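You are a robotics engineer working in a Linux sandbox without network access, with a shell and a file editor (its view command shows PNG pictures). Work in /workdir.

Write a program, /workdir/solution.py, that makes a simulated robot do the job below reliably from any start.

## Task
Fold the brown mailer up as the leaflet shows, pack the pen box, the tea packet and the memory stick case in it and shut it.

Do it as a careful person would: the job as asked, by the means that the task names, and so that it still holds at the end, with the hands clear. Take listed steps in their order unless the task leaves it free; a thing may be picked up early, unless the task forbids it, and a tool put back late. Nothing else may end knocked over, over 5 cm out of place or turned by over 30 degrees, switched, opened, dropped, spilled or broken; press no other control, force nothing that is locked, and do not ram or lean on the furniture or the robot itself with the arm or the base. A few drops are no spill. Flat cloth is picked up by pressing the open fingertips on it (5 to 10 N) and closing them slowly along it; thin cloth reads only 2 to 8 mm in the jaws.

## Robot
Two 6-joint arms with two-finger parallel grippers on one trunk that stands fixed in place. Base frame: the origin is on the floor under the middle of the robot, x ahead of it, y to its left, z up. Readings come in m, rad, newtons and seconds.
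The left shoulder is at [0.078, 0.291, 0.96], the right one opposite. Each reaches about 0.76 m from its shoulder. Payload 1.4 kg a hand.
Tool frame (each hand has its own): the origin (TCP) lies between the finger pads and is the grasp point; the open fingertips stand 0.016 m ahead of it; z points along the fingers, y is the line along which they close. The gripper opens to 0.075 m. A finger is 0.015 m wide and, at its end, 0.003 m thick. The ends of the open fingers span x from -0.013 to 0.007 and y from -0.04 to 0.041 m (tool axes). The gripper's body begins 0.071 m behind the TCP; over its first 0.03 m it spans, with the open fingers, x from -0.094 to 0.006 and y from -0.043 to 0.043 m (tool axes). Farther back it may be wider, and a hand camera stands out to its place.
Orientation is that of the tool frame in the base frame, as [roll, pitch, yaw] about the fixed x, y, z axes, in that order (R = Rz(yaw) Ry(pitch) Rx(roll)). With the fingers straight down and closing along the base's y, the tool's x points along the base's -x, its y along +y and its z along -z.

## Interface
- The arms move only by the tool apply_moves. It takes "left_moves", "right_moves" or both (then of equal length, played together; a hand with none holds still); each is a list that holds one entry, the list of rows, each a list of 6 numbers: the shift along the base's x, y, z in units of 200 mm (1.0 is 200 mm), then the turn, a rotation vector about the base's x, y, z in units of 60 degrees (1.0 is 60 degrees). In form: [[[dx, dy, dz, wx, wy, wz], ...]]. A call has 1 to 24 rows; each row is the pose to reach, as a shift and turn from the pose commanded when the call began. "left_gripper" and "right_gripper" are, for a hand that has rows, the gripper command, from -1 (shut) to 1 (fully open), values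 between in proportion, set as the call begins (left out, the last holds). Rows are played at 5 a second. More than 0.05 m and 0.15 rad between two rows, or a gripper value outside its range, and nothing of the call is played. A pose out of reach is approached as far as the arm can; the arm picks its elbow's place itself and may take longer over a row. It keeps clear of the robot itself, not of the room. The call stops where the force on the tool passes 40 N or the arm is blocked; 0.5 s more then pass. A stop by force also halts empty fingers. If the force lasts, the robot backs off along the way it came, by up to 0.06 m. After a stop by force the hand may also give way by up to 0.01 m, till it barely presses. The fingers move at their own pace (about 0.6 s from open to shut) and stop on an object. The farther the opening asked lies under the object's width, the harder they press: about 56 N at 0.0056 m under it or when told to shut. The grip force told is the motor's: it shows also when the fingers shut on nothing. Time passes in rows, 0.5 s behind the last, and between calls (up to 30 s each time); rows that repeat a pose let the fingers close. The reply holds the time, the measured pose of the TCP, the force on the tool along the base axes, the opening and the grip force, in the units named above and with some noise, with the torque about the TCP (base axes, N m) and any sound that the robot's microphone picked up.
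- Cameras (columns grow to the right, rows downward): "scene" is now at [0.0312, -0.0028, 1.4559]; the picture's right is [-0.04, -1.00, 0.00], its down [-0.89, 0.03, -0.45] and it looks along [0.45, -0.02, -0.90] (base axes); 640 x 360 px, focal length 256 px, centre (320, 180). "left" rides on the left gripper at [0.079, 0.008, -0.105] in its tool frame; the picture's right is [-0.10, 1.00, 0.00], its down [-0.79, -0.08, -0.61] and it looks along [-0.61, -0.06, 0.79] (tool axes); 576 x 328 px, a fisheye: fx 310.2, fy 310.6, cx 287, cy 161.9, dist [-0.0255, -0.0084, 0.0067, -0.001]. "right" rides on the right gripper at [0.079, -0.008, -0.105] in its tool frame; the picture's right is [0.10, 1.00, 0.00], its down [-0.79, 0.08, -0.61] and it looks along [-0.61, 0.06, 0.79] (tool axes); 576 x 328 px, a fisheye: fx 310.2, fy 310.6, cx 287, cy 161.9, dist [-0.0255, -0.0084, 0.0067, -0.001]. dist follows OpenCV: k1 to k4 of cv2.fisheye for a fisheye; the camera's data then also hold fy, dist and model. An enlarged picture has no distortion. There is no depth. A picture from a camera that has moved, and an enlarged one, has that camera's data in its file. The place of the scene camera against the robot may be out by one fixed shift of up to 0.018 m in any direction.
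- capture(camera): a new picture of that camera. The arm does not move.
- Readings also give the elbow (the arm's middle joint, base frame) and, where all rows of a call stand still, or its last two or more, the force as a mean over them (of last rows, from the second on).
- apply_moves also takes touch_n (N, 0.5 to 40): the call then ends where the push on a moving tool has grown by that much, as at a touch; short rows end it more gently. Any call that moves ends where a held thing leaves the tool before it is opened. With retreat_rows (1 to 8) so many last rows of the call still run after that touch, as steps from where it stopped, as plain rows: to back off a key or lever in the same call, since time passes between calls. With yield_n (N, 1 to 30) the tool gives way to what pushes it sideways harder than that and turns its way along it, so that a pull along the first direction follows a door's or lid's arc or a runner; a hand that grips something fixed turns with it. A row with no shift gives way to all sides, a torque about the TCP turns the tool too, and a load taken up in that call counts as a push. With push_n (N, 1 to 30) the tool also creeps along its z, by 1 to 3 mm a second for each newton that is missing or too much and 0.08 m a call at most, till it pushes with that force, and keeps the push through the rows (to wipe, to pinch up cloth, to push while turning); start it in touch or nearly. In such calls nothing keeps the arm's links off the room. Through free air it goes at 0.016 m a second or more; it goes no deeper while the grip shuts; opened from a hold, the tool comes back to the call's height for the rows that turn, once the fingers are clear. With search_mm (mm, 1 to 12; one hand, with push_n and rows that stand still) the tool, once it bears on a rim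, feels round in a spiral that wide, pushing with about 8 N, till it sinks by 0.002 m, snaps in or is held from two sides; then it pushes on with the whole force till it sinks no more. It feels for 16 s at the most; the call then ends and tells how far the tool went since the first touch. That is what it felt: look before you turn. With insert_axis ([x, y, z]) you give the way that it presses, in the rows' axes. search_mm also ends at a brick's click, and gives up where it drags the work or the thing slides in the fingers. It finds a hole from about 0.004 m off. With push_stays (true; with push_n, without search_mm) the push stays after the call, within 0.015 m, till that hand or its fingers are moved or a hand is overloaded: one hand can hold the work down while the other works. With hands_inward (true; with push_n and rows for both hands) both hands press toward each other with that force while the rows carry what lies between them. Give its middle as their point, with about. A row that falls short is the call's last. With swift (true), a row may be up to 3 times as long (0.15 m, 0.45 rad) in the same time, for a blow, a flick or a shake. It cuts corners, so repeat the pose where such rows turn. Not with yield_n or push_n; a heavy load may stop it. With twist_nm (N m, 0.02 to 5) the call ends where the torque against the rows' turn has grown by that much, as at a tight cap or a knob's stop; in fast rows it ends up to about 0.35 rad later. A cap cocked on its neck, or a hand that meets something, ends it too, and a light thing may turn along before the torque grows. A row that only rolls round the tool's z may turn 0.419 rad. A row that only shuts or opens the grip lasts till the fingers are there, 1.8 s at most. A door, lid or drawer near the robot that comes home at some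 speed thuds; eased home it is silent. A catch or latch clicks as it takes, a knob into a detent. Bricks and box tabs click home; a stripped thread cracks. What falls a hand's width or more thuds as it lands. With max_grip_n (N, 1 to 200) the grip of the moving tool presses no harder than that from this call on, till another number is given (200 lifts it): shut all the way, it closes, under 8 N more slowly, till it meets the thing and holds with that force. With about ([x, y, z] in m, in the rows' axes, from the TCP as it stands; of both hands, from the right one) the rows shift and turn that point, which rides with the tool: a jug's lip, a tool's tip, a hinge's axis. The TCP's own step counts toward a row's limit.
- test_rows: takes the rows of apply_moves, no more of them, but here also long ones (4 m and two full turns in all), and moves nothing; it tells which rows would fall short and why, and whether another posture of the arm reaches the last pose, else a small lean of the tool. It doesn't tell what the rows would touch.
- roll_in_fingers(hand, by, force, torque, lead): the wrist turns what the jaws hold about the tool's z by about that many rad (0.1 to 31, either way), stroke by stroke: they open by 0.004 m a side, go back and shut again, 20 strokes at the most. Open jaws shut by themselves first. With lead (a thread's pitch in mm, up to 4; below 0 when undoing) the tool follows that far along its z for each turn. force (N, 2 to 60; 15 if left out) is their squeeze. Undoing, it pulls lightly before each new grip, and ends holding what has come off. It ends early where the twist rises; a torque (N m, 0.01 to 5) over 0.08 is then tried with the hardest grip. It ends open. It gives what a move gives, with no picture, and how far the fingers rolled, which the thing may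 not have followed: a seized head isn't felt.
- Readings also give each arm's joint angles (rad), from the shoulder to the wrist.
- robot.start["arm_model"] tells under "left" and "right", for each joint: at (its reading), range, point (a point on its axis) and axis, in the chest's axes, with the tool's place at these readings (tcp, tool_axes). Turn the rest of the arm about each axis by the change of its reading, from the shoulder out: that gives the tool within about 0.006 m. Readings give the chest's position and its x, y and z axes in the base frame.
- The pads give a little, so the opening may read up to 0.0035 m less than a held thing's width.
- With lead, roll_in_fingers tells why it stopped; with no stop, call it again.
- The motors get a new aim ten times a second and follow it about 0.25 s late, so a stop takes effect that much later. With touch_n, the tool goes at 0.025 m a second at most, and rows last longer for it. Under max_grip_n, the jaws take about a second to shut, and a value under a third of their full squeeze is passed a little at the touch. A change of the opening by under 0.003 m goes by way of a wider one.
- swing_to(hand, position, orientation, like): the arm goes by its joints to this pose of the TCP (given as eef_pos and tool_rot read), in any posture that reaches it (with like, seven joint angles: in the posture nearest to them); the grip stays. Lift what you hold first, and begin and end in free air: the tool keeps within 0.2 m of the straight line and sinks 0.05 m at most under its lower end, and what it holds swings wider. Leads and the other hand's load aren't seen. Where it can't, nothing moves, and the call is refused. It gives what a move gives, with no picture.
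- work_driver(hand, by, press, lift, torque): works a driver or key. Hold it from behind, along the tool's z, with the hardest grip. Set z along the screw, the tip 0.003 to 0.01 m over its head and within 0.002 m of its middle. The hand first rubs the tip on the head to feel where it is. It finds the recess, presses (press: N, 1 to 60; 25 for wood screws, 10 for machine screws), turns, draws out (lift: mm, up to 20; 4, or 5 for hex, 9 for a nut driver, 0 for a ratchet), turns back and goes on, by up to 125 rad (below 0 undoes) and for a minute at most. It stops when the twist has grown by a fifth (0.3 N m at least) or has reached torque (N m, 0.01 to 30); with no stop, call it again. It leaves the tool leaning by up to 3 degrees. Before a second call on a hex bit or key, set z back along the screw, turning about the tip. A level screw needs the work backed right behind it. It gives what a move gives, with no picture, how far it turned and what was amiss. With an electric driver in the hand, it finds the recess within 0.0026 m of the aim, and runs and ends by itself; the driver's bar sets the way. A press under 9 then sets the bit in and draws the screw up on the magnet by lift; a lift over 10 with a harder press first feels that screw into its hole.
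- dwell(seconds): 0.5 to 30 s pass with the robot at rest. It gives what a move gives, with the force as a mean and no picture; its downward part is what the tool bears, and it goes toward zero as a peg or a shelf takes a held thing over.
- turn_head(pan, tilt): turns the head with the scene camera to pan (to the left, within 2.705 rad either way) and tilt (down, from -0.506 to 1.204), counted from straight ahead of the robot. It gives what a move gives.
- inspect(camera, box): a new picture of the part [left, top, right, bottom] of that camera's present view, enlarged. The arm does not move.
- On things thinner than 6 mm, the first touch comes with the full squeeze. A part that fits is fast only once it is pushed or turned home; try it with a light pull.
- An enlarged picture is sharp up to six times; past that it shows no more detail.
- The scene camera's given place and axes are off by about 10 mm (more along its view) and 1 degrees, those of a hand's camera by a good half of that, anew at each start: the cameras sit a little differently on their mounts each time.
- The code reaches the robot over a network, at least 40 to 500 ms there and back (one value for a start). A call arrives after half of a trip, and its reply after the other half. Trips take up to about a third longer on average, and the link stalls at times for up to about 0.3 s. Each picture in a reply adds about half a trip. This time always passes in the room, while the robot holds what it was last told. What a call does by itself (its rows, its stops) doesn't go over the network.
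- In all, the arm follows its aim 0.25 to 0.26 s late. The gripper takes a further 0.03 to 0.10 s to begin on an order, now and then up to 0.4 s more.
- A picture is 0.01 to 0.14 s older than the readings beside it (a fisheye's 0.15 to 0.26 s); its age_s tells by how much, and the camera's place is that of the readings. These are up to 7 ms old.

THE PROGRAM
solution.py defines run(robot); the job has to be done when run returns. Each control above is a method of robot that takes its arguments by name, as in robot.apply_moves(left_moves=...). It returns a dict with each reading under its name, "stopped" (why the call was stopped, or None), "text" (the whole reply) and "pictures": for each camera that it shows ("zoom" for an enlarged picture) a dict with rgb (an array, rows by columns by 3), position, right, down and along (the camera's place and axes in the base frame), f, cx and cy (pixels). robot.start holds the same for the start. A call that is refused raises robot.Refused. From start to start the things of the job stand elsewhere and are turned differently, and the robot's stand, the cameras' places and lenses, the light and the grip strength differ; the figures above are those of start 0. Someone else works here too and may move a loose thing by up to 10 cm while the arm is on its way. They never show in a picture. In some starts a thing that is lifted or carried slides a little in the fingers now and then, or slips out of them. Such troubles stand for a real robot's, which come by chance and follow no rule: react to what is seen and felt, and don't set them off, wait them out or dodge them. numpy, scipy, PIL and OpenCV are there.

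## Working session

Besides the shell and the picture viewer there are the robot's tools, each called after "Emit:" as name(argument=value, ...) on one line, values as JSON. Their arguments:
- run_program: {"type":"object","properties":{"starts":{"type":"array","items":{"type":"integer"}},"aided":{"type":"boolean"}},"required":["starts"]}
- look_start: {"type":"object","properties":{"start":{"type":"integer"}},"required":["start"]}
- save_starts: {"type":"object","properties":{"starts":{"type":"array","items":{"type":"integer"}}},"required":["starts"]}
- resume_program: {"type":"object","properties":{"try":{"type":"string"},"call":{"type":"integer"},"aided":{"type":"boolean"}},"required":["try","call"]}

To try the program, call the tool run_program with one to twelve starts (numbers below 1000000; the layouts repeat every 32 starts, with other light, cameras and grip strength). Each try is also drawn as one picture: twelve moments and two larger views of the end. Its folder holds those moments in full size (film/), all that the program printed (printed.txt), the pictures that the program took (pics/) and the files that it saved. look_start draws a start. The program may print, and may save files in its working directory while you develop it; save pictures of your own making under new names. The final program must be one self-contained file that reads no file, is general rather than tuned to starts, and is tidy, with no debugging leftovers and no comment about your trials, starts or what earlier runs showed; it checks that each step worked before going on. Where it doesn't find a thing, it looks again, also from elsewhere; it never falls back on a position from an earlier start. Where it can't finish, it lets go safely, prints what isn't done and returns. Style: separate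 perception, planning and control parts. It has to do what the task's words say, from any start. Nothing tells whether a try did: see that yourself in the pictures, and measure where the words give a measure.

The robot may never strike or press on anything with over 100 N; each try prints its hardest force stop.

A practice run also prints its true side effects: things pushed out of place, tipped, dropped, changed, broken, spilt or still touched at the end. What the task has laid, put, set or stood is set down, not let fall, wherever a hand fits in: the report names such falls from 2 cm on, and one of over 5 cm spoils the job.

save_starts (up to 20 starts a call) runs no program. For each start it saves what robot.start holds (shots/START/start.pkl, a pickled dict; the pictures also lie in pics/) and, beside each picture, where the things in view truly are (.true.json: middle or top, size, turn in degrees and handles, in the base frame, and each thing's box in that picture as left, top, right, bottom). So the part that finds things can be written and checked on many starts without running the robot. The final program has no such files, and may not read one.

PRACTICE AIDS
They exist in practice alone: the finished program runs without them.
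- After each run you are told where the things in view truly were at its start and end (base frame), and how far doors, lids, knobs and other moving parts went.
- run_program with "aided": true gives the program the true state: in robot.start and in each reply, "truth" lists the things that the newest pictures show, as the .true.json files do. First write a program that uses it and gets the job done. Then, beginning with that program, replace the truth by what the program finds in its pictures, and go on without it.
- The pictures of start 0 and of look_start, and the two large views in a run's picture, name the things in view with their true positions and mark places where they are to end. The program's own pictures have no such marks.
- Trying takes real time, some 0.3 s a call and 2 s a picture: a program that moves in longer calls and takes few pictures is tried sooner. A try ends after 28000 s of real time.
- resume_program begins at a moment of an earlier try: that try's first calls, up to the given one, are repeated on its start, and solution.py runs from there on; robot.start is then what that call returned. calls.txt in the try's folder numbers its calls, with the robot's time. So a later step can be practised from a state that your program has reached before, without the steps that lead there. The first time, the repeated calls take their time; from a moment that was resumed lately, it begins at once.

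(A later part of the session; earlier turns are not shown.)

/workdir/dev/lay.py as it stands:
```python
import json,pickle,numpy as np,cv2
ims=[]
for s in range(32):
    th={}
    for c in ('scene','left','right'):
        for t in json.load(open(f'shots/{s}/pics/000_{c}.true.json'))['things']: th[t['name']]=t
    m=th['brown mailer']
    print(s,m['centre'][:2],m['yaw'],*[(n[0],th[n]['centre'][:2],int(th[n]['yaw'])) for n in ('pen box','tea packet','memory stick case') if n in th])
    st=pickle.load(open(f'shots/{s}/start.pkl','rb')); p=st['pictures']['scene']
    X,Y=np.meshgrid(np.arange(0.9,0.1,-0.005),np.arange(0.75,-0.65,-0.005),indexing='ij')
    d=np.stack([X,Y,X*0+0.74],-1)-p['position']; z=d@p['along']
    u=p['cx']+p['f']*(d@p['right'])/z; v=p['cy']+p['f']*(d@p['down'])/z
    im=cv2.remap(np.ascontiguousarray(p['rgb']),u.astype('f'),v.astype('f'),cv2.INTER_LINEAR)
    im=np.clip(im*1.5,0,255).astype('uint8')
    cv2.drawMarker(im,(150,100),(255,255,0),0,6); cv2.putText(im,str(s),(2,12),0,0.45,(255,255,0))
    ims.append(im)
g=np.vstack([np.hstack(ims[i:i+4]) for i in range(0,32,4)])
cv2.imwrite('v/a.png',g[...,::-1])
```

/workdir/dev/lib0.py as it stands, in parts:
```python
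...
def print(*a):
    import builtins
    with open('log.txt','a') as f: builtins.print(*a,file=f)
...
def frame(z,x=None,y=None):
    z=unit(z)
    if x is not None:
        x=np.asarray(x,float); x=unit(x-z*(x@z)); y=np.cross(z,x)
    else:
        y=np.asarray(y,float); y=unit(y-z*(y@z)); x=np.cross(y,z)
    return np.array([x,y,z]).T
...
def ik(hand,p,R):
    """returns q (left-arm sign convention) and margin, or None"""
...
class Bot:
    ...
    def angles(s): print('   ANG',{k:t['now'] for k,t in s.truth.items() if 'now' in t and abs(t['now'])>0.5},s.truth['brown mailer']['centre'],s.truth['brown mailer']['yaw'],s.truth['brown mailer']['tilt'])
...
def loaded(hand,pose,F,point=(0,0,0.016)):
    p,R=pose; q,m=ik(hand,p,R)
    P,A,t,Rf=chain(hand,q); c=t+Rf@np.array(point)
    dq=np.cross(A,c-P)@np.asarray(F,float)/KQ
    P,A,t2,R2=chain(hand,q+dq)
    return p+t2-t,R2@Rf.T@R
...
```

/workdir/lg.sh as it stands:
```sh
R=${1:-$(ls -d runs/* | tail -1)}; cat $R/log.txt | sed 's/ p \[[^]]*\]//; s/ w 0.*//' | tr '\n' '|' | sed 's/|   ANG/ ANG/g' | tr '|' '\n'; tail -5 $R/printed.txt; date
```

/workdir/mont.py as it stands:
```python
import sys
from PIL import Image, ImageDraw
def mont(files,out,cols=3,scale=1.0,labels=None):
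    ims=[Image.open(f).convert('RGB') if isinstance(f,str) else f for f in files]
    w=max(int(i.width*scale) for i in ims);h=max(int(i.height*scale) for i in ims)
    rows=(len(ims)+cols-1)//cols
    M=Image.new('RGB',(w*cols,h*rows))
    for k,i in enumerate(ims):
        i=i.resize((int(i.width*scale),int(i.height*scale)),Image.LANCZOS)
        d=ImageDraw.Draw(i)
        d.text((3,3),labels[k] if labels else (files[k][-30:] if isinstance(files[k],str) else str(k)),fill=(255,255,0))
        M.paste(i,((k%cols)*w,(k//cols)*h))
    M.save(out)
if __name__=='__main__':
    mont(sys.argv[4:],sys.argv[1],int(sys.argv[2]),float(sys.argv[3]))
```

View /workdir/start0/pics/000_scene.png

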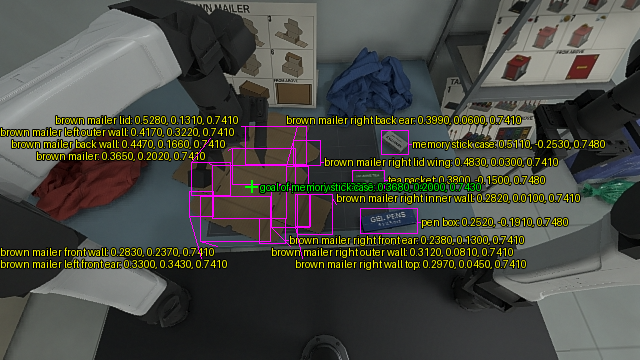

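```bash
cd /workdir; ls v runs; ls runs/026_start30 runs/026_start30/pics | head -60; python3 dev/lay.py | head -50; cat shots/9/pics/000_scene.true.json | head -c 3500
```

```text
runs:
003_start0
004_start1
005_start1
006_start9
007_start9
008_start9
009_start9
010_start9
011_start9
012_start30
013_start30
014_start30
015_start19
016_start9
017_start9
018_start9
019_start9
020_start29
021_start29
022_start29
023_start29
024_start30
025_start29
026_start30
027_start29

v:
a.png
b.png
runs/026_start30:
calls.txt
film
film.png
log.txt
pics
printed.txt
rec.pkl
solution.py

runs/026_start30/pics:
030_left.json
030_left.png
031_scene.json
031_scene.png
039_right.json
039_right.png
042_right.json
042_right.png
044_right.json
044_right.png
046_right.json
046_right.png
049_right.json
049_right.png
051_right.json
051_right.png
057_right.json
057_right.png
060_right.json
060_right.png
062_right.json
062_right.png
065_right.json
065_right.png
067_right.json
067_right.png
069_right.json
069_right.png
071_right.json
071_right.png
074_right.json
074_right.png
075_left.json
075_left.png
076_scene.json
076_scene.png
080_right.json
080_right.png
0 [0.365, 0.202] -113.0 ('p', [0.252, -0.191], -82) ('t', [0.38, -0.15], -90) ('m', [0.511, -0.253], 43)
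1 [0.323, 0.083] -93.0 ('p', [0.316, -0.385], -179) ('t', [0.38, -0.25], -90) ('m', [0.522, -0.243], 29)
2 [0.391, 0.268] -117.0 ('p', [0.401, -0.266], 138) ('t', [0.413, -0.14], -91) ('m', [0.585, -0.151], 160)
3 [0.458, 0.178] -99.0 ('p', [0.359, -0.205], -100) ('t', [0.483, -0.206], 173) ('m', [0.624, -0.153], -152)
4 [0.412, 0.323] -95.0 ('p', [0.358, -0.22], -166) ('t', [0.413, -0.085], -91) ('m', [0.608, -0.151], -104)
5 [0.38, 0.131] -70.0 ('p', [0.31, -0.154], -85) ('t', [0.427, -0.253], 165) ('m', [0.539, -0.307], -60)
6 [0.462, 0.165] -74.0 ('p', [0.371, -0.167], -88) ('t', [0.491, -0.228], -125) ('m', [0.643, -0.187], 27)
7 [0.362, 0.28] -67.0 ('p', [0.248, -0.185], -92) ('t', [0.38, -0.05], -90) ('m', [0.343, -0.167], 91)
8 [0.448, 0.187] -122.0 ('p', [0.441, -0.287], 172) ('t', [0.48, -0.15], -90) ('m', [0.649, -0.281], -174)
9 [0.386, 0.118] -95.0 ('p', [0.492, -0.293], -81) ('t', [0.329, -0.28], 95) ('m', [0.601, -0.323], 50)
10 [0.404, 0.165] -57.0 ('p', [0.353, -0.32], -161) ('t', [0.428, -0.207], -90) ('m', [0.584, -0.254], 159)
11 [0.36, 0.206] -107.0 ('p', [0.327, -0.261], -61) ('t', [0.444, -0.232], 101) ('m', [0.566, -0.162], -119)
12 [0.378, 0.087] -56.0 ('p', [0.336, -0.336], 73) ('t', [0.494, -0.359], -42) ('m', [0.54, -0.245], -85)
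13 [0.454, 0.19] -101.0 ('p', [0.366, -0.122], 83) ('t', [0.55, -0.224], -93) ('m', [0.456, -0.21], 141)
14 [0.357, 0.192] -106.0 ('p', [0.276, -0.158], -95) ('t', [0.38, -0.15], -90) ('m', [0.477, -0.321], 30)
15 [0.383, 0.211] -114.0 ('p', [0.346, -0.274], -23) ('t', [0.478, -0.213], -81) ('m', [0.626, -0.227], -60)
16 [0.324, 0.142] -108.0 ('p', [0.316, -0.372], -28) ('t', [0.38, -0.2], -90) ('m', [0.478, -0.239], -85)
17 [0.393, 0.07] -55.0 ('p', [0.313, -0.274], -86) ('t', [0.429, -0.319], -123) ('m', [0.543, -0.34], 87)
18 [0.387, 0.229] -67.0 ('p', [0.324, -0.305], -155) ('t', [0.38, -0.15], -90) ('m', [0.499, -0.176], -102)
19 [0.366, 0.151] -89.0 ('p', [0.415, -0.329], 0) ('t', [0.43, -0.2], -90) ('m', [0.564, -0.228], -103)
20 [0.417, 0.151] -110.0 ('p', [0.378, -0.206], -99) ('t', [0.486, -0.251], -162) ('m', [0.63, -0.298], 58)
21 [0.467, 0.327] -76.0 ('p', [0.345, 0.013], 104) ('t', [0.501, -0.125], 71) ('m', [0.631, -0.142], 3)
22 [0.396, 0.133] -107.0 ('p', [0.31, -0.288], -104) ('t', [0.443, -0.337], -108) ('m', [0.604, -0.339], 14)
23 [0.488, 0.18] -68.0 ('p', [0.373, -0.225], -89) ('t', [0.525, -0.305], -114) ('m', [0.64, -0.226], 53)
24 [0.47, 0.242] -101.0 ('p', [0.333, -0.042], 81) ('t', [0.48, -0.1], -90) ('m', [0.546, -0.181], -179)
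25 [0.382, 0.212] -92.0 ('p', [0.345, -0.189], -90) ('t', [0.43, -0.15], -90) ('m', [0.529, -0.293], 149)
26 [0.363, 0.143] -106.0 ('p', [0.316, -0.247], -87) ('t', [0.435, -0.287], -158) ('m', [0.573, -0.222], -63)
27 [0.46, 0.249] -118.0 ('p', [0.395, -0.155], -86) ('t', [0.48, -0.1], -90) ('m', [0.647, -0.184], 30)
28 [0.404, 0.186] -72.0 ('p', [0.33, -0.233], -86) ('t', [0.43, -0.2], -90) ('m', [0.494, -0.307], -36)
29 [0.448, 0.111] -100.0 ('p', [0.336, -0.317], -100) ('t', [0.444, -0.365], -54) ('m', [0.576, -0.372], 43)
30 [0.469, 0.092] -84.0 ('p', [0.346, -0.172], 79) ('t', [0.452, -0.287], -84) ('m', [0.668, -0.32], 172)
31 [0.388, 0.276] -99.0 ('p', [0.354, -0.153], 30) ('t', [0.603, -0.153], 172) ('m', [0.564, -0.033], -86)
{"time_s": 0.0, "things": [{"name": "brown mailer", "centre": [0.386, 0.118, 0.741], "size": [0.191, 0.108, 0.003], "yaw": -95.0, "tilt": 0, "foot_top_z": [0.74, 0.743], "box": [212, 201, 282, 245]}, {"name": "pen box", "centre": [0.492, -0.293, 0.748], "size": [0.148, 0.042, 0.016], "yaw": -81.0, "tilt": 0, "foot_top_z": [0.74, 0.756], "box": [349, 151, 397, 178]}, {"name": "brown mailer inside", "top": [0.39, 0.118, 0.743], "size": [0.147, 0.081], "yaw": -95.0}, {"name": "tea packet", "centre": [0.329, -0.28, 0.748], "size": [0.09, 0.052, 0.016], "yaw": 95.0, "tilt": 0, "foot_top_z": [0.74, 0.756], "box": [369, 197, 405, 223]}, {"name": "memory stick case", "centre": [0.601, -0.323, 0.748], "size": [0.075, 0.04, 0.016], "yaw": 50.0, "tilt": 0, "foot_top_z": [0.74, 0.756], "box": [359, 129, 384, 144]}, {"name": "brown mailer right front ear", "centre": [0.288, 0.01, 0.741], "handles": [[0.291, -0.008, 0.741]], "moves": "turns", "axis": [-1.0, 0.08, 0.0], "pivot": [0.288, 0.034, 0.741], "now": -0.0, "shut_open": [90.0, 0.0], "box": [281, 234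, 301, 260]}, {"name": "brown mailer front wall", "centre": [0.297, 0.126, 0.741], "moves": "turns", "axis": [0.08, 1.0, 0.0], "pivot": [0.332, 0.123, 0.741], "now": 0.0, "shut_open": [90.0, 0.0], "box": [212, 235, 284, 271]}, {"name": "brown mailer right inner wall", "centre": [0.368, -0.089, 0.741], "handles": [[0.366, -0.117, 0.741]], "moves": "turns", "axis": [-1.0, 0.08, 0.0], "pivot": [0.371, -0.055, 0.741], "now": 0.0, "shut_open": [90.0, 0.0], "box": [306, 196, 334, 230]}, {"name": "brown mailer right outer wall", "centre": [0.375, -0.013, 0.741], "moves": "turns", "axis": [-1.0, 0.08, 0.0], "pivot": [0.378, 0.023, 0.741], "now": -0.0, "shut_open": [90.0, 0.0], "box": [280, 197, 308, 235]}, {"name": "brown mailer right wall top", "centre": [0.372, -0.051, 0.741], "moves": "turns", "axis": [-1.0, 0.08, 0.0], "pivot": [0.372, -0.048, 0.741], "now": 0.0, "shut_open": [90.0, 0.0], "box": [304, 198, 310, 231]}, {"name": "brown mailer right back ear", "centre": [0.464, -0.005, 0.741], "handles": [[0.459, -0.023, 0.741]], "moves": "turns", "axis": [-1.0, 0.08, 0.0], "pivot": [0.468, 0.019, 0.741], "now": 0.0, "shut_open": [90.0, 0.0], "box": [278, 181, 295, 200]}, {"name": "brown mailer left front ear", "centre": [0.308, 0.242, 0.741], "handles": [[0.313, 0.259, 0.741]], "moves": "turns", "axis": [1.0, -0.08, 0.0], "pivot": [0.304, 0.218, 0.741], "now": -0.0, "shut_open": [90.0, 0.0], "box": [193, 245, 214, 271]}, {"name": "brown mailer back wall", "centre": [0.475, 0.111, 0.741], "moves": "turns", "axis": [-0.08, -1.0, 0.0], "pivot": [0.44, 0.114, 0.741], "now": -0.0, "shut_open": [90.0, 0.0], "box": [216, 181, 279, 209]}, {"name": "brown mailer left outer wall", "centre": [0.397, 0.249, 0.741], "moves": "turns", "axis": [1.0, -0.08, 0.0], "pivot": [0.394, 0.214, 0.741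], "now": -0.0, "shut_open": [90.0, 0.0], "box": [186, 209, 215, 249]}, {"name": "brown mailer left wall top", "centre": [0.4, 0.288, 0.741], "moves": "turns", "axis": [1.0, -0.08, 0.0], "pivot": [0.4, 0.285, 0.741], "now": 0.0, "shut_open": [90.0, 0.0], "box": [184, 213, 190, 248]}, {"name": "brown mailer left back ear", "centre": [0.483, 0.227, 0.741], "handles": [[0.481, 0.245, 0.741]], "moves": "turns", "axis": [1.0, -0.08, 0.0], "pivot": [0.484, 0.203, 0.741], "now": 0.0, "shut_open": [90.0, 0.0], "box": [199, 189, 217, 210]}]}
```

```bash
cd /workdir; ls runs/00[3-6]*/pics | head -60; python3 mont.py v/a.png 2 1.0 shots/9/pics/000_scene.png runs/026_start30/pics/076_scene.png runs/026_start30/pics/075_left.png runs/026_start30/pics/080_right.png
```

```text
runs/003_start0/pics:
000_left.json
000_left.png
000_right.json
000_right.png
000_scene.json
000_scene.png
002_scene.json
002_scene.png
003_zoom.json
003_zoom.png
004_zoom.json
004_zoom.png
006_scene.json
006_scene.png
007_zoom.json
007_zoom.png
008_zoom.json
008_zoom.png
009_zoom.json
009_zoom.png
010_zoom.json
010_zoom.png
011_zoom.json
011_zoom.png
012_zoom.json
012_zoom.png
013_zoom.json
013_zoom.png

runs/004_start1/pics:
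000_left.json
000_left.png
000_right.json
000_right.png
000_scene.json
000_scene.png
004_scene.json
004_scene.png
007_zoom.json
007_zoom.png
008_zoom.json
008_zoom.png
009_right.json
009_right.png

runs/005_start1/pics:
000_left.json
000_left.png
000_right.json
000_right.png
000_scene.json
000_scene.png
003_scene.json
003_scene.png
006_zoom.json
006_zoom.png
007_zoom.json
007_zoom.png
008_right.json
```

View /workdir/v/a.png

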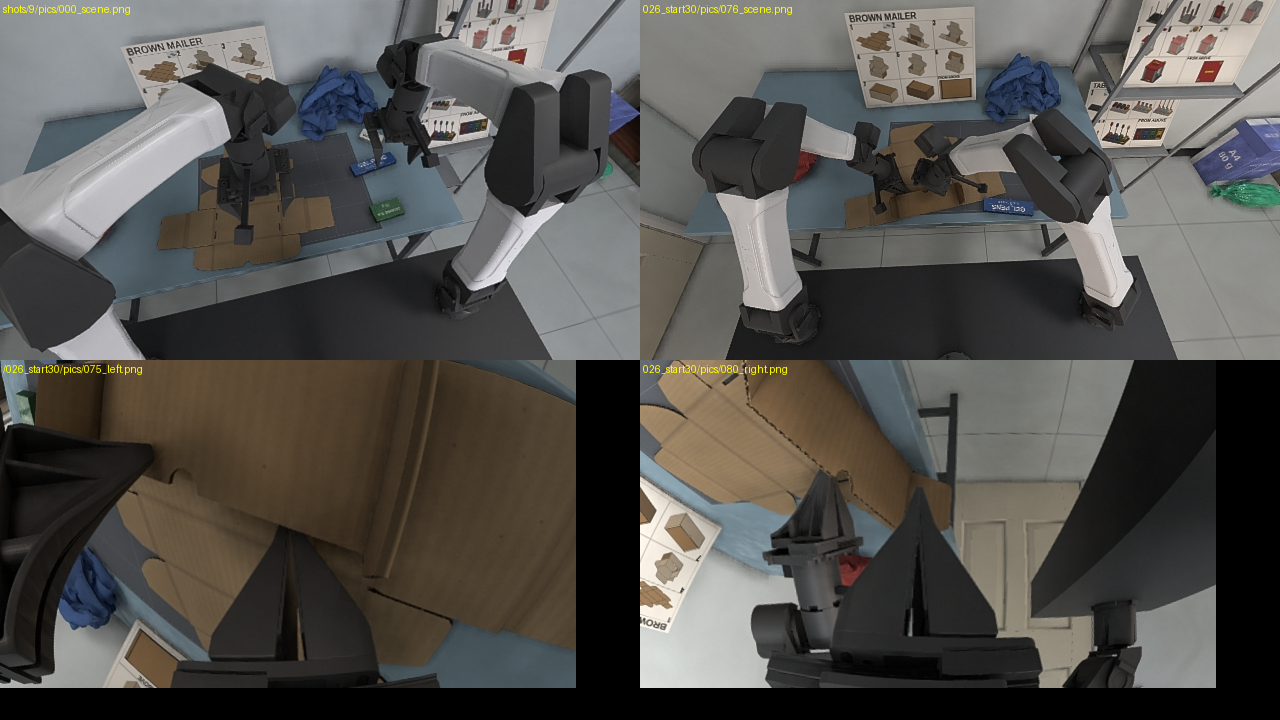

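View /workdir/runs/026_start30/film.png

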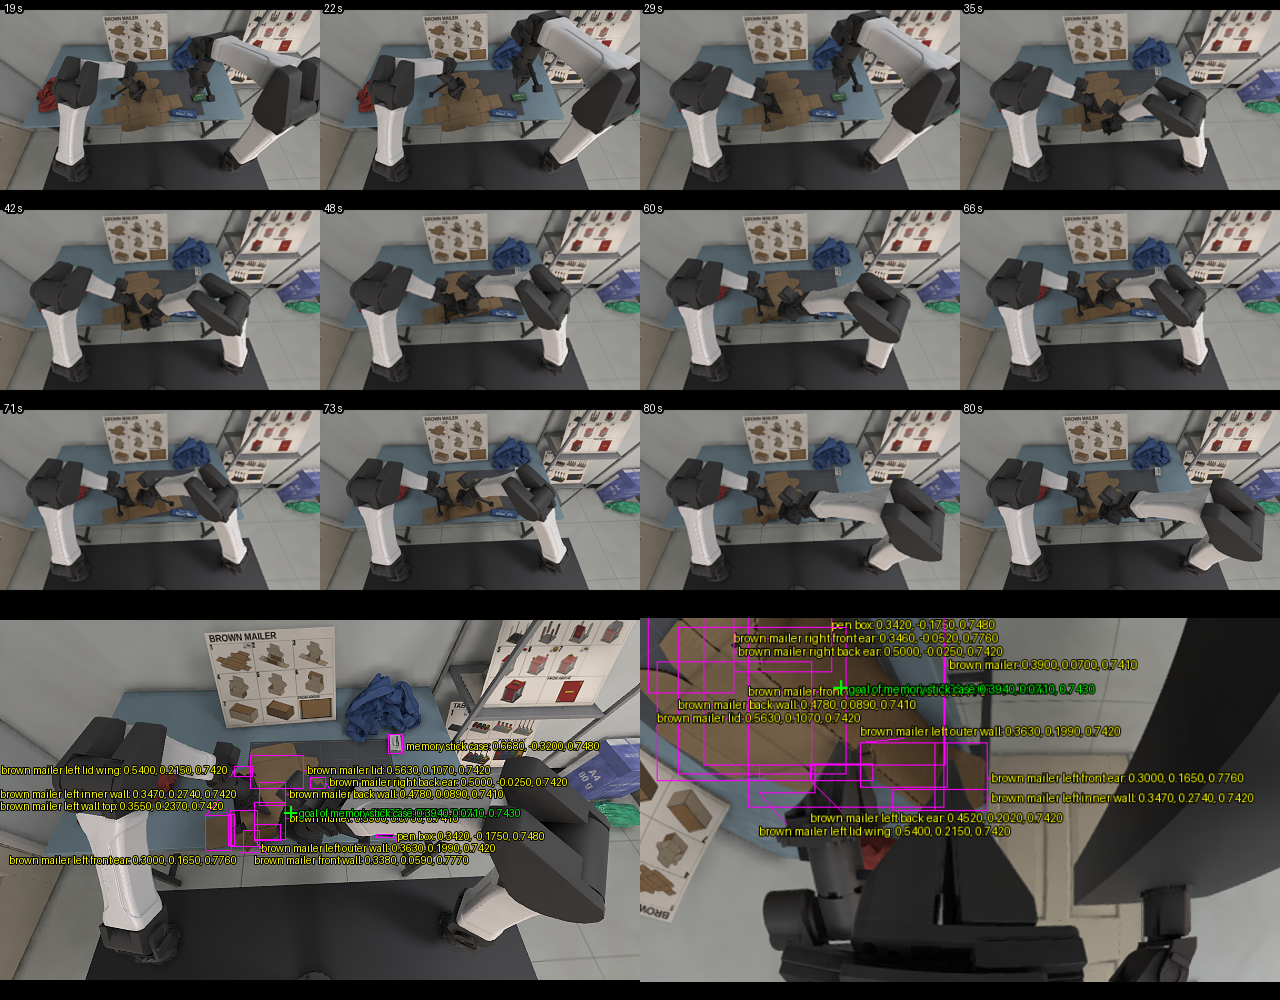

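```bash
cd /workdir; python3 mont.py v/a.png 3 0.66 runs/003_start0/pics/0{03,04,07,08,09,10,11,12,13}_zoom.png; python3 -c "
from PIL import Image
print(Image.open('runs/003_start0/pics/003_zoom.png').size)"
```

```text
(640, 360)
```

View /workdir/v/a.png

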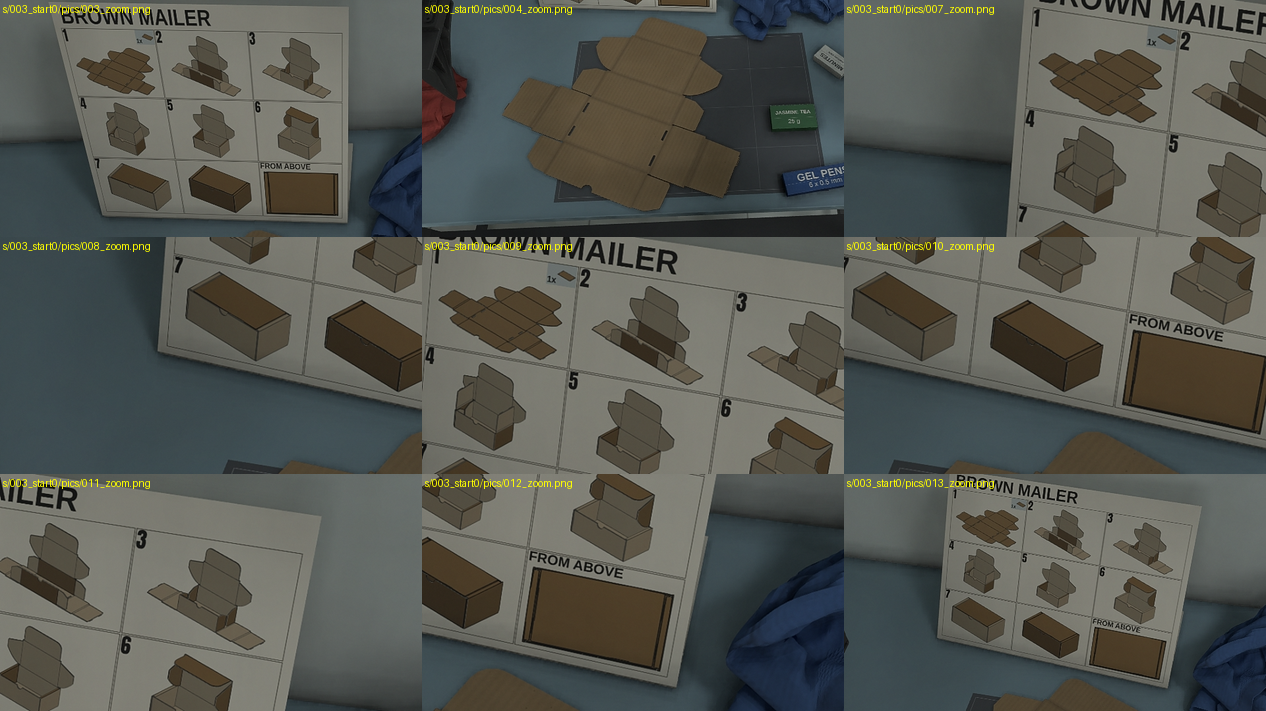

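```bash
cd /workdir; cat dev/e11.py; for r in 018 019 020; do echo == $r; sh lg.sh runs/${r}_* | cut -c1-170 | head -24; done; head -30 runs/026_start30/calls.txt | cut -c1-150; cat runs/026_start30/printed.txt | tail -5
```

```text
def trial(b,j,name,part,E,u,R,pt,grip,push=5,down=1,tang=1,h=10,hand='right'):
    """E edge point (mailer mm), u outward, R tool in mailer frame, pt contact point in the tool"""
    j.upd(); M=j.M; E=np.array(E,float); u=np.array(u,float); up=np.array([0,0,1.]); pt=np.array(pt,float)/1000
    Rw=M@R
    def pose(loc): return (j.C+M@loc/1000-Rw@pt,Rw)
    def at():
        p,Rr=b.pose(hand); return M.T@(p+Rr@pt-j.C)*1000
    q,m=ik(hand,*pose(E))
    if q is None or m<0.05: print(name,'no ik',m); return
    g={'rg' if hand=='right' else 'lg':grip}
    go=lambda w,**k: b.go(**{hand:w},quiet=True,**k)
    r=go([pose(E+9*u+45*up),pose(E+9*u+6*up)],**g)
    if r['stopped']: print(name,'stopped'); return
    go(loaded(hand,pose(E+9*u),[0,0,-3],pt)); a0=at()
    go(loaded(hand,pose(E+a0[2]*up),M@(-push*u-down*up),pt),step=0.004); a1=at()
    now=[]
    for k in (0,h/2,h):
        go(loaded(hand,pose(a1+k*up),M@(-push*u+tang*up),pt),step=0.003); a2=at()
        b.cap(hand); now.append((round(float(a2[2]-a1[2]),1),b.truth[part]['now']))
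        if (a2-a1)@u<-10: break
    print(f'{name:28s} table {(a0-E)@u:5.1f} {a0[2]:4.1f}  push {(a1-E)@u:5.1f} {a1[2]:4.1f}  lift {(a2-E)@u:5.1f} {a2[2]:4.1f}  angle {now}')
    go([pose(a2+5*u+5*up),pose(E+15*u+60*up)],step=0.015)
    b.cap(hand)
def run(robot):
    b=Bot(robot); j=Job(b); tip=j.tip; M=j.M
    RL=frame([0.6,0,-1],x=[0,-1,0])
    b.go(left=tip([-25,25,40],RL),lg=-1,rg=-1,quiet=True)
    b.go(left=loaded('left',tip([-25,25,4],RL),[0,0,-24]),step=0.01)
    E=[25,-124.6,0];u=[0,-1,0]
    for lean in (-8,2,12):
        for tilt,yaw in ((0,0),(12,15),(-12,-15),(-25,-15),(-12,-35)):
            R=rotv([-rad(lean),0,0])@rotv([0,rad(tilt),0])@rotz(rad(yaw))@frame([0,0,-1],x=[1,0,0])
            try: trial(b,j,f'closed lean{lean} t{tilt} y{yaw}','front wall',E,u,R,(6*np.sign(yaw),0,16),-1,push=6,h=18)
            except TypeError: print('no ik')
== 018
   2.6 l err [-3.6  0.7  1.9] [0.2 0.2 0.3] F [-3.1, 0.3, 0.7]
   2.6 r err [0.1 0.1 0. ] [0. 0. 0.] F [-0.7, 0.2, -0.3]
   3.8 l err [  8.7 -12.8  41.7] [-4.3 -0.4  1. ] F [-3.5, 3.3, 17.7]
   9.3 r err [ 1.6  4.3 16.6] [ 1.  -0.3 -0.3] F [0.6, 1.5, 7.0]
[  43.3 -131.3    3.9]
  12.7 r err [-27.5  -1.    3.2] [-1.2  4.9  0.1] F [-5.6, -0.9, -0.2]
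[  45.8 -122.4    4.5]
  14.6 r err [-3.4 -1.9 -3.3] [-0.3  1.  -0.2] F [1.1, 0.9, -0.2]
[ 43.5 -93.7  14.8] ANG {} [0.389, 0.117, 0.741] -93.0 0
  16.1 r err [-4.2 -1.  -5. ] [ 0.2  0.7 -0.1] F [-0.5, 0.8, 0.1]
[ 44.  -86.7  29.1] ANG {} [0.389, 0.117, 0.741] -93.0 0
  18.9 r err [-2.6  0.7 -3.1] [-0.1  0.3  0.7] F [-1.9, -2.0, 0.0]
  20.3 r err [ 0.1 -0.3 -1.5] [0.1 0.5 0.2] F [1.5, 1.7, -0.9] ANG {} [0.389, 0.117, 0.741] -93.0 0
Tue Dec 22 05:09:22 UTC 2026
== 019
   2.6 l err [-3.4  0.7  1.2] [ 0.4 -0.   0.1] F [-2.7, 0.2, 0.9]
   2.6 r err [0.1 0.  0. ] [0. 0. 0.] F [-0.6, 0.3, -0.2]
   3.8 l err [ 10.  -15.1  45.2] [-5.5 -0.4  1.5] F [-1.1, 3.3, 20.6]
closed lean0 c0              table  11.2 -3.3  push   7.3 -3.4  lift   6.6 -0.1  angle 0.0
closed lean0 c10             table  11.8 -6.4  push   9.3 -7.3  lift   6.9 -0.7  angle 0.0
closed lean0 c-10            table   9.1  6.7  push  -2.6  7.5  lift -29.4 19.9  angle 0.9
closed lean10 c0             table   8.7  4.2  push  -1.6  4.3  lift  -2.8 10.9  angle 5.5
closed lean10 c10            table   9.6  3.6  push  -1.2  4.2  lift -27.9 15.4  angle 0.0
closed lean10 c-10           table   8.9  6.2  push  -2.5  6.5  lift -27.4 15.6  angle 0.0
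closed lean20 c0             table   7.6  3.8  push  -0.8  4.3  lift -23.3 13.6  angle 1.0
closed lean20 c10            table   8.9  3.5  push   0.1  3.5  lift -26.0 13.1  angle 0.0
closed lean20 c-10 no ik -0.06455857287105848
closed lean30 c0 no ik -0.021628035626523934
closed lean30 c10            table   8.4  3.0  push   0.6  3.3  lift -22.4 10.9  angle 0.0
closed lean30 c-10 no ik -0.26537192922432395
open lean-5 c0               table   8.8  5.0  push  -4.9  5.8  lift  -6.1 12.2  angle 5.0
open lean-5 c10              table   9.4  5.3  push  -5.5  7.7  lift -34.5 23.3  angle 0.0
open lean-15 c0              table   8.7  6.1  push  -4.4  6.8  lift -29.2 22.4  angle 0.0
open lean-15 c10             table  10.3  5.9  push  -4.8  7.3  lift -30.4 24.3  angle 0.0
open lean-30 c0              table   8.7  8.2  push  -4.1  9.4  lift -26.1 25.9  angle 0.0
open lean-30 c10             table  10.5  7.5  push   6.6  8.7  lift -16.6 27.0  angle 0.0
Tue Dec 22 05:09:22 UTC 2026
== 020
   5.8 l err [ 24.3 -23.   73. ] [-6.6 -2.9  1.7] F [-0.5, 0.2, 25.9]
closed lean-10 p6            table   8.3  4.6  push  -3.4  4.6  lift -34.6 28.4  angle 0.3
closed lean-10 p12           table   9.2  4.2  push -20.5  5.1  lift -91.2 37.8  angle 0.0
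  !! ['right hand out of reach, approached as far as the arm can: row 4 (row 4: the arm would meet the other arm; short by 0.012 m and 0.0 rad)']
closed lean0 p6              table  11.8  2.9  push  -2.8  3.7  lift  -4.0 14.6  angle 8.3
closed lean0 p12             table  11.7  3.1  push -13.1  5.4  lift -81.5 37.3  angle 0.0
  !! ['right hand out of reach, approached as far as the arm can: row 2 (row 2: the arm would meet the other arm; short by 0.007 m and 0.14 rad)']
closed lean10 p6             table   8.3  3.1  push  -1.7  3.6  lift  -2.6 11.3  angle 5.7
  !! ['right hand out of reach, approached as far as the arm can: row 17 (row 17: the arm would meet the other arm; short by 0.005 m and 0.017 rad)']
  !! ['right hand out of reach, approached as far as the arm can: row 1 (row 1: the arm would meet the other arm; short by 0.003 m and 0.017 rad)']
closed lean10 p12            table  12.9  3.4  push  -2.0  3.4  lift  -2.1  3.7  angle 0.2
closed lean20 p6 no ik -0.2508395354035453
closed lean20 p12 no ik -0.2508395354035453
             ~~~~~^^^^^^^^
  File "solution.py", line 121, in chain
    for p,w,d in zip(P,A,q-q0):
                         ~^~~
TypeError: unsupported operand type(s) for -: 'NoneType' and 'float'
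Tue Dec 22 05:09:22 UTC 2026
1 3.3 s apply_moves
2 4.4 s apply_moves
3 5.9 s apply_moves
4 6.1 s capture
5 7.3 s apply_moves
6 7.5 s capture
7 8.8 s apply_moves
8 9.0 s capture
9 10.2 s apply_moves
10 10.4 s capture
11 11.6 s apply_moves
12 11.8 s capture
13 13.1 s apply_moves
14 13.3 s capture
15 14.5 s apply_moves
16 14.7 s capture
17 16.0 s apply_moves
18 16.2 s capture
19 17.2 s apply_moves
20 18.1 s apply_moves
21 18.3 s capture
22 19.5 s apply_moves
23 20.4 s apply_moves
24 21.5 s apply_moves
25 21.8 s capture
26 22.1 s capture
27 25.5 s apply_moves
28 29.0 s apply_moves
29 33.5 s apply_moves
30 34.8 s apply_moves
```

```bash
mkdir -p /workdir/src && cd /workdir/src && cat > a_math.py <<'EOF'
"""Folds the roll-end mailer, packs three things in it and shuts it.

Lengths are in mm and angles in degrees, except where the robot is spoken to.
The mailer's frame lies on the table under the middle of its base: x to the
robot's right, y toward the lid, z up.
"""
import math
from collections import namedtuple

import cv2
import numpy as np
from scipy.optimize import least_squares
from scipy.spatial.transform import Rotation

LEFT, RIGHT = -1, 1
HANDS = {LEFT: "left", RIGHT: "right"}


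class Failed(Exception):
    """A step of the job could not be done."""


# ---------------------------------------------------------------- geometry

def vec(*values):
    return np.array(values, float)


def unit(v):
    return np.asarray(v, float) / np.linalg.norm(v)


def sin(angle):
    return np.sin(np.radians(angle))


def cos(angle):
    return np.cos(np.radians(angle))


def wrap(angle, period=360.0):
    return (angle + period / 2) % period - period / 2


def turn(rotation_vector):
    return Rotation.from_rotvec(np.radians(rotation_vector)).as_matrix()


def turn_of(matrix):
    return np.degrees(Rotation.from_matrix(matrix).as_rotvec())


def rx(angle):
    return turn([angle, 0, 0])


def ry(angle):
    return turn([0, angle, 0])


def rz(angle):
    return turn([0, 0, angle])


def span(first, last, step):
    """Even steps from just after first to last."""
    return np.linspace(first, last, int(math.ceil(abs(last - first) / step - 1e-9)) + 1)[1:]


class Pose(namedtuple("Pose", "p R")):
    """A place and axes."""

    def __matmul__(self, other):
        return Pose(self.p + self.R @ other.p, self.R @ other.R)

    def inverse(self):
        return Pose(-self.R.T @ self.p, self.R.T)

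    def of(self, points):
        return np.asarray(points, float) @ self.R.T + self.p

    def local(self, points):
        return (np.asarray(points, float) - self.p) @ self.R

    def shifted(self, by):
        return Pose(self.p + by, self.R)

    def toward(self, other, part):
        return Pose(self.p + (other.p - self.p) * part, turn(turn_of(other.R @ self.R.T) * part) @ self.R)

    @property
    def yaw(self):
        return math.degrees(math.atan2(self.R[1, 0], self.R[0, 0]))


SAME = Pose(np.zeros(3), np.eye(3))
UP = vec(0, 0, 1)

EOF
cat > b_arm.py <<'EOF'

# ---------------------------------------------------------------- the arms

DOWN = np.diag([-1.0, 1.0, -1.0])
TIP = vec(0, 0, 16)
JOINT_LOW = vec(-2.583, -1.536, 0.035, -1.536, 0.035, -2.059)
JOINT_HIGH = vec(3.019, 2.059, 3.054, 1.536, 3.107, 2.059)
JOINT_STIFFNESS = vec(72, 72, 72, 12, 12, 10) * 1000
UPPER_ARM, FOREARM, FOREARM_BEND = 264.0, math.hypot(245, 60), math.atan2(60, 245)


def joints_for(hand, pose):
    """The joint angles (rad) of a tool pose, and how far they are from their limits."""
    wrist = pose.of([-44, 0, -166.4]) - vec(60, -300 * hand, 960)
    heading = math.atan2(wrist[1], wrist[0])
    ahead = vec(math.cos(heading), math.sin(heading), 0)
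    aside = vec(-ahead[1], ahead[0], 0)
    fingers = pose.R[:, 2]
    pitch = math.atan2(-fingers[2], fingers @ ahead)
    out = wrist @ ahead - 20 - 74 * math.cos(pitch)
    height = wrist[2] + 74 * math.sin(pitch)
    spare = UPPER_ARM + FOREARM - math.hypot(out, height)
    reach = float(np.clip(math.hypot(out, height), 50, UPPER_ARM + FOREARM - 1))
    slope = math.atan2(height, out)
    upper = slope + math.acos((UPPER_ARM ** 2 + reach ** 2 - FOREARM ** 2) / (2 * UPPER_ARM * reach))
    fore = FOREARM_BEND - slope + math.acos((FOREARM ** 2 + reach ** 2 - UPPER_ARM ** 2) / (2 * FOREARM * reach))
    cross_axis = np.cross(aside, ahead * math.cos(pitch) - UP * math.sin(pitch))
    roll = math.atan2(np.cross(pose.R[:, 0], cross_axis) @ fingers, cross_axis @ pose.R[:, 0])
    q = vec(heading * hand, math.pi / 2 - upper, fore + upper, pitch - fore,
            math.pi / 2 + math.asin(np.clip(fingers @ aside, -1, 1)), -roll * hand)
    return q, min((q - JOINT_LOW).min(), (JOINT_HIGH - q).min(), spare / 100)


def arm_at(hand, q):
    """The joints' places and axes, and the tool's pose, at these joint angles."""
    y = -300 * hand
    places = [(60, y, 920), (80, y, 960), (80, y, 1224), (325, y, 1284), (325, y, 1210), (325, y, 1210)]
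    axes = [(0, 0, hand), (0, 1, 0), (0, 1, 0), (0, 1, 0), (1, 0, 0), (0, 0, -hand)]
    moved, joints = SAME, []
    for place, axis, angle in zip(places, axes, np.degrees(q) - [0, 0, 90, 90, 90, 0]):
        joints.append((moved.of(place), moved.R @ axis))
        swing = turn(vec(*axis) * angle)
        moved = moved @ Pose(place - swing @ place, swing)
    places, axes = map(np.array, zip(*joints))
    return places, axes, moved @ Pose(vec(281, y, 1043.6), DOWN)


def pushing(hand, pose, force, tip=TIP):
    """The command that makes the soft arm rest at this pose while its tip exerts this force."""
    q, _ = joints_for(hand, pose)
    places, axes, free = arm_at(hand, q)
    bent = arm_at(hand, q + np.cross(axes, free.of(tip) - places) @ force / JOINT_STIFFNESS)[2]
    return Pose(pose.p + bent.p - free.p, bent.R @ free.R.T @ pose.R)


def exerted(hand, command, reached, tip=TIP):
    """The force at the tip that keeps the soft arm this far from its command."""
    q, _ = joints_for(hand, reached)
    places, axes, tool = arm_at(hand, q)
    weight = vec(1, 1, 1, 3, 3, 3)
    levers = np.cross(axes, tool.of(tip) - places) * weight[:, None]
    torques = JOINT_STIFFNESS * (joints_for(hand, command)[0] - q) * weight
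    return np.linalg.lstsq(levers, torques, rcond=None)[0]


# ---------------------------------------------------------------- control

class Arms:
    """Moves the two hands along lists of poses and keeps the readings."""

    def __init__(self, robot):
        self.robot = robot
        self.reading = robot.start
        self.command = {hand: self.pose(hand) for hand in HANDS}

    def pose(self, hand):
        name = HANDS[hand]
        return Pose(vec(*self.reading[name + "_eef_pos"]) * 1000,
                    Rotation.from_euler("xyz", self.reading[name + "_tool_rot"]).as_matrix())

    def opening(self, hand):
        return self.reading[HANDS[hand] + "_gripper_width"] * 1000

    def force(self, hand, tip=TIP):
        return exerted(hand, self.command[hand], self.pose(hand), tip)

    def rows(self, paths, step, swing):
        rows = {hand: [] for hand in paths}
        now = {hand: self.command[hand] for hand in paths}
        for k in range(max(map(len, paths.values()))):
            goal = {hand: path[min(k, len(path) - 1)] for hand, path in paths.items()}
            count = max(1, *(math.ceil(max(np.linalg.norm(goal[hand].p - now[hand].p) / step,
                                           np.linalg.norm(turn_of(goal[hand].R @ now[hand].R.T)) / swing))
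                             for hand in paths))
            for hand in paths:
                rows[hand] += [now[hand].toward(goal[hand], i / count) for i in range(1, count + 1)]
            now = goal
        return rows

    def move(self, paths, step=35, swing=8, jaws=None, wait=0, **options):
        """Plays the paths together; jaws gives openings in mm. Tells whether all was played."""
        jaws = jaws or {}
        paths = {hand: path if isinstance(path, list) else [path] for hand, path in paths.items()}
        paths.update({hand: [self.command[hand]] for hand in jaws if hand not in paths})
        rows = {hand: poses + poses[-1:] * wait for hand, poses in self.rows(paths, step, swing).items()}
        for hand, opening in jaws.items():
            options[HANDS[hand] + "_gripper"] = float(np.clip(opening / 37.5 - 1, -1, 1))
        for first in range(0, max(map(len, rows.values())), 24):
            for hand, poses in rows.items():
                start = self.command[hand]
                options[HANDS[hand] + "_moves"] = [[
                    [*((pose.p - start.p) / 200).tolist(), *(turn_of(pose.R @ start.R.T) / 60).tolist()]
                    for pose in poses[first:first + 24]]]
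            self.reading = self.robot.apply_moves(**options)
            if self.reading["stopped"] or any("out of reach" in key for key in self.reading):
                self.command.update({hand: self.pose(hand) for hand in rows})
                return False
            self.command.update({hand: poses[first:first + 24][-1] for hand, poses in rows.items()})
        return True

    def jaws(self, hand, opening, **options):
        return self.move({}, jaws={hand: opening}, wait=2, **options)


def held(out=0.0, back=0.0, twist=0.0):
    """Tool axes for the right hand in the mailer's frame: fingers down and closing along x, the hand
    twisted about the vertical, then leaning back toward the robot and out toward +x."""
    return ry(out) @ rx(back) @ rz(twist) @ np.array([[0.0, -1, 0], [-1, 0, 0], [0, 0, -1]])


class Side:
    """One hand at work in the mailer's frame, which is mirrored for the left hand."""

    def __init__(self, arms, hand, frame):
        self.arms, self.hand, self.frame = arms, hand, frame
        self.mirror = vec(hand, 1, 1)

    def aim(self, point, axes, force=None, tip=TIP):
        """The command that puts the tool's point tip at this point, exerting this force."""
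        tip = tip * vec(1, self.hand, 1)
        R = self.frame.R @ (self.mirror[:, None] * axes * vec(1, self.hand, 1))
        pose = Pose(self.frame.of(point * self.mirror) - R @ tip, R)
        return pose if force is None else pushing(self.hand, pose, self.frame.R @ (force * self.mirror), tip)

    def place(self, tip=TIP):
        return self.frame.local(self.arms.pose(self.hand).of(tip * vec(1, self.hand, 1))) * self.mirror

    def axes(self):
        return self.mirror[:, None] * (self.frame.R.T @ self.arms.pose(self.hand).R) * vec(1, self.hand, 1)

    def force(self, tip=TIP):
        return self.arms.force(self.hand, tip * vec(1, self.hand, 1)) @ self.frame.R * self.mirror

    def move(self, path, jaws=None, **options):
        return self.arms.move({self.hand: path}, jaws=None if jaws is None else {self.hand: jaws}, **options)

    def jaws(self, opening, **options):
        return self.arms.jaws(self.hand, opening, **options)

EOF
cat > /tmp/t.py <<'EOF'
import sys; sys.path.insert(0,'/workdir/dev')
import lib0
exec(open('/workdir/src/a_math.py').read()+open('/workdir/src/b_arm.py').read())
rng=np.random.default_rng(0)
for k in range(4):
    hand=(-1,1)[k%2]; P=Pose(vec(380,60,760)+rng.normal(size=3)*20,turn(rng.normal(size=3)*20)@DOWN)
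    q,m=joints_for(hand,P); q0,m0=lib0.ik(HANDS[hand],P.p/1000,P.R)
    T=arm_at(hand,q)[2]; F=vec(2,3,-10)
    c=pushing(hand,P,F); c0=lib0.loaded(HANDS[hand],(P.p/1000,P.R),F)
    print(np.abs(q-q0).max(),m-m0,np.abs(T.p-P.p).max(),np.abs(T.R-P.R).max(),np.abs(c.p-c0[0]*1000).max(),exerted(hand,c,P))
print(rz(-90)@held())
EOF
python3 /tmp/t.py
```

```text
3.3306690738754696e-16 -3.3306690738754696e-16 1.1368683772161603e-13 3.3306690738754696e-16 4.547473508864641e-13 [  2.   3. -10.]Traceback (most recent call last):
  File "/tmp/t.py", line 9, in <module>
    c=pushing(hand,P,F); c0=lib0.loaded(HANDS[hand],(P.p/1000,P.R),F)
                            ~~~~~~~~~~~^^^^^^^^^^^^^^^^^^^^^^^^^^^^^^
  File "/workdir/dev/lib0.py", line 131, in loaded
    P,A,t,Rf=chain(hand,q); c=t+Rf@np.array(point)
             ~~~~~^^^^^^^^
  File "/workdir/dev/lib0.py", line 121, in chain
    for p,w,d in zip(P,A,q-q0):
                         ~^~~
TypeError: unsupported operand type(s) for -: 'NoneType' and 'float'
```

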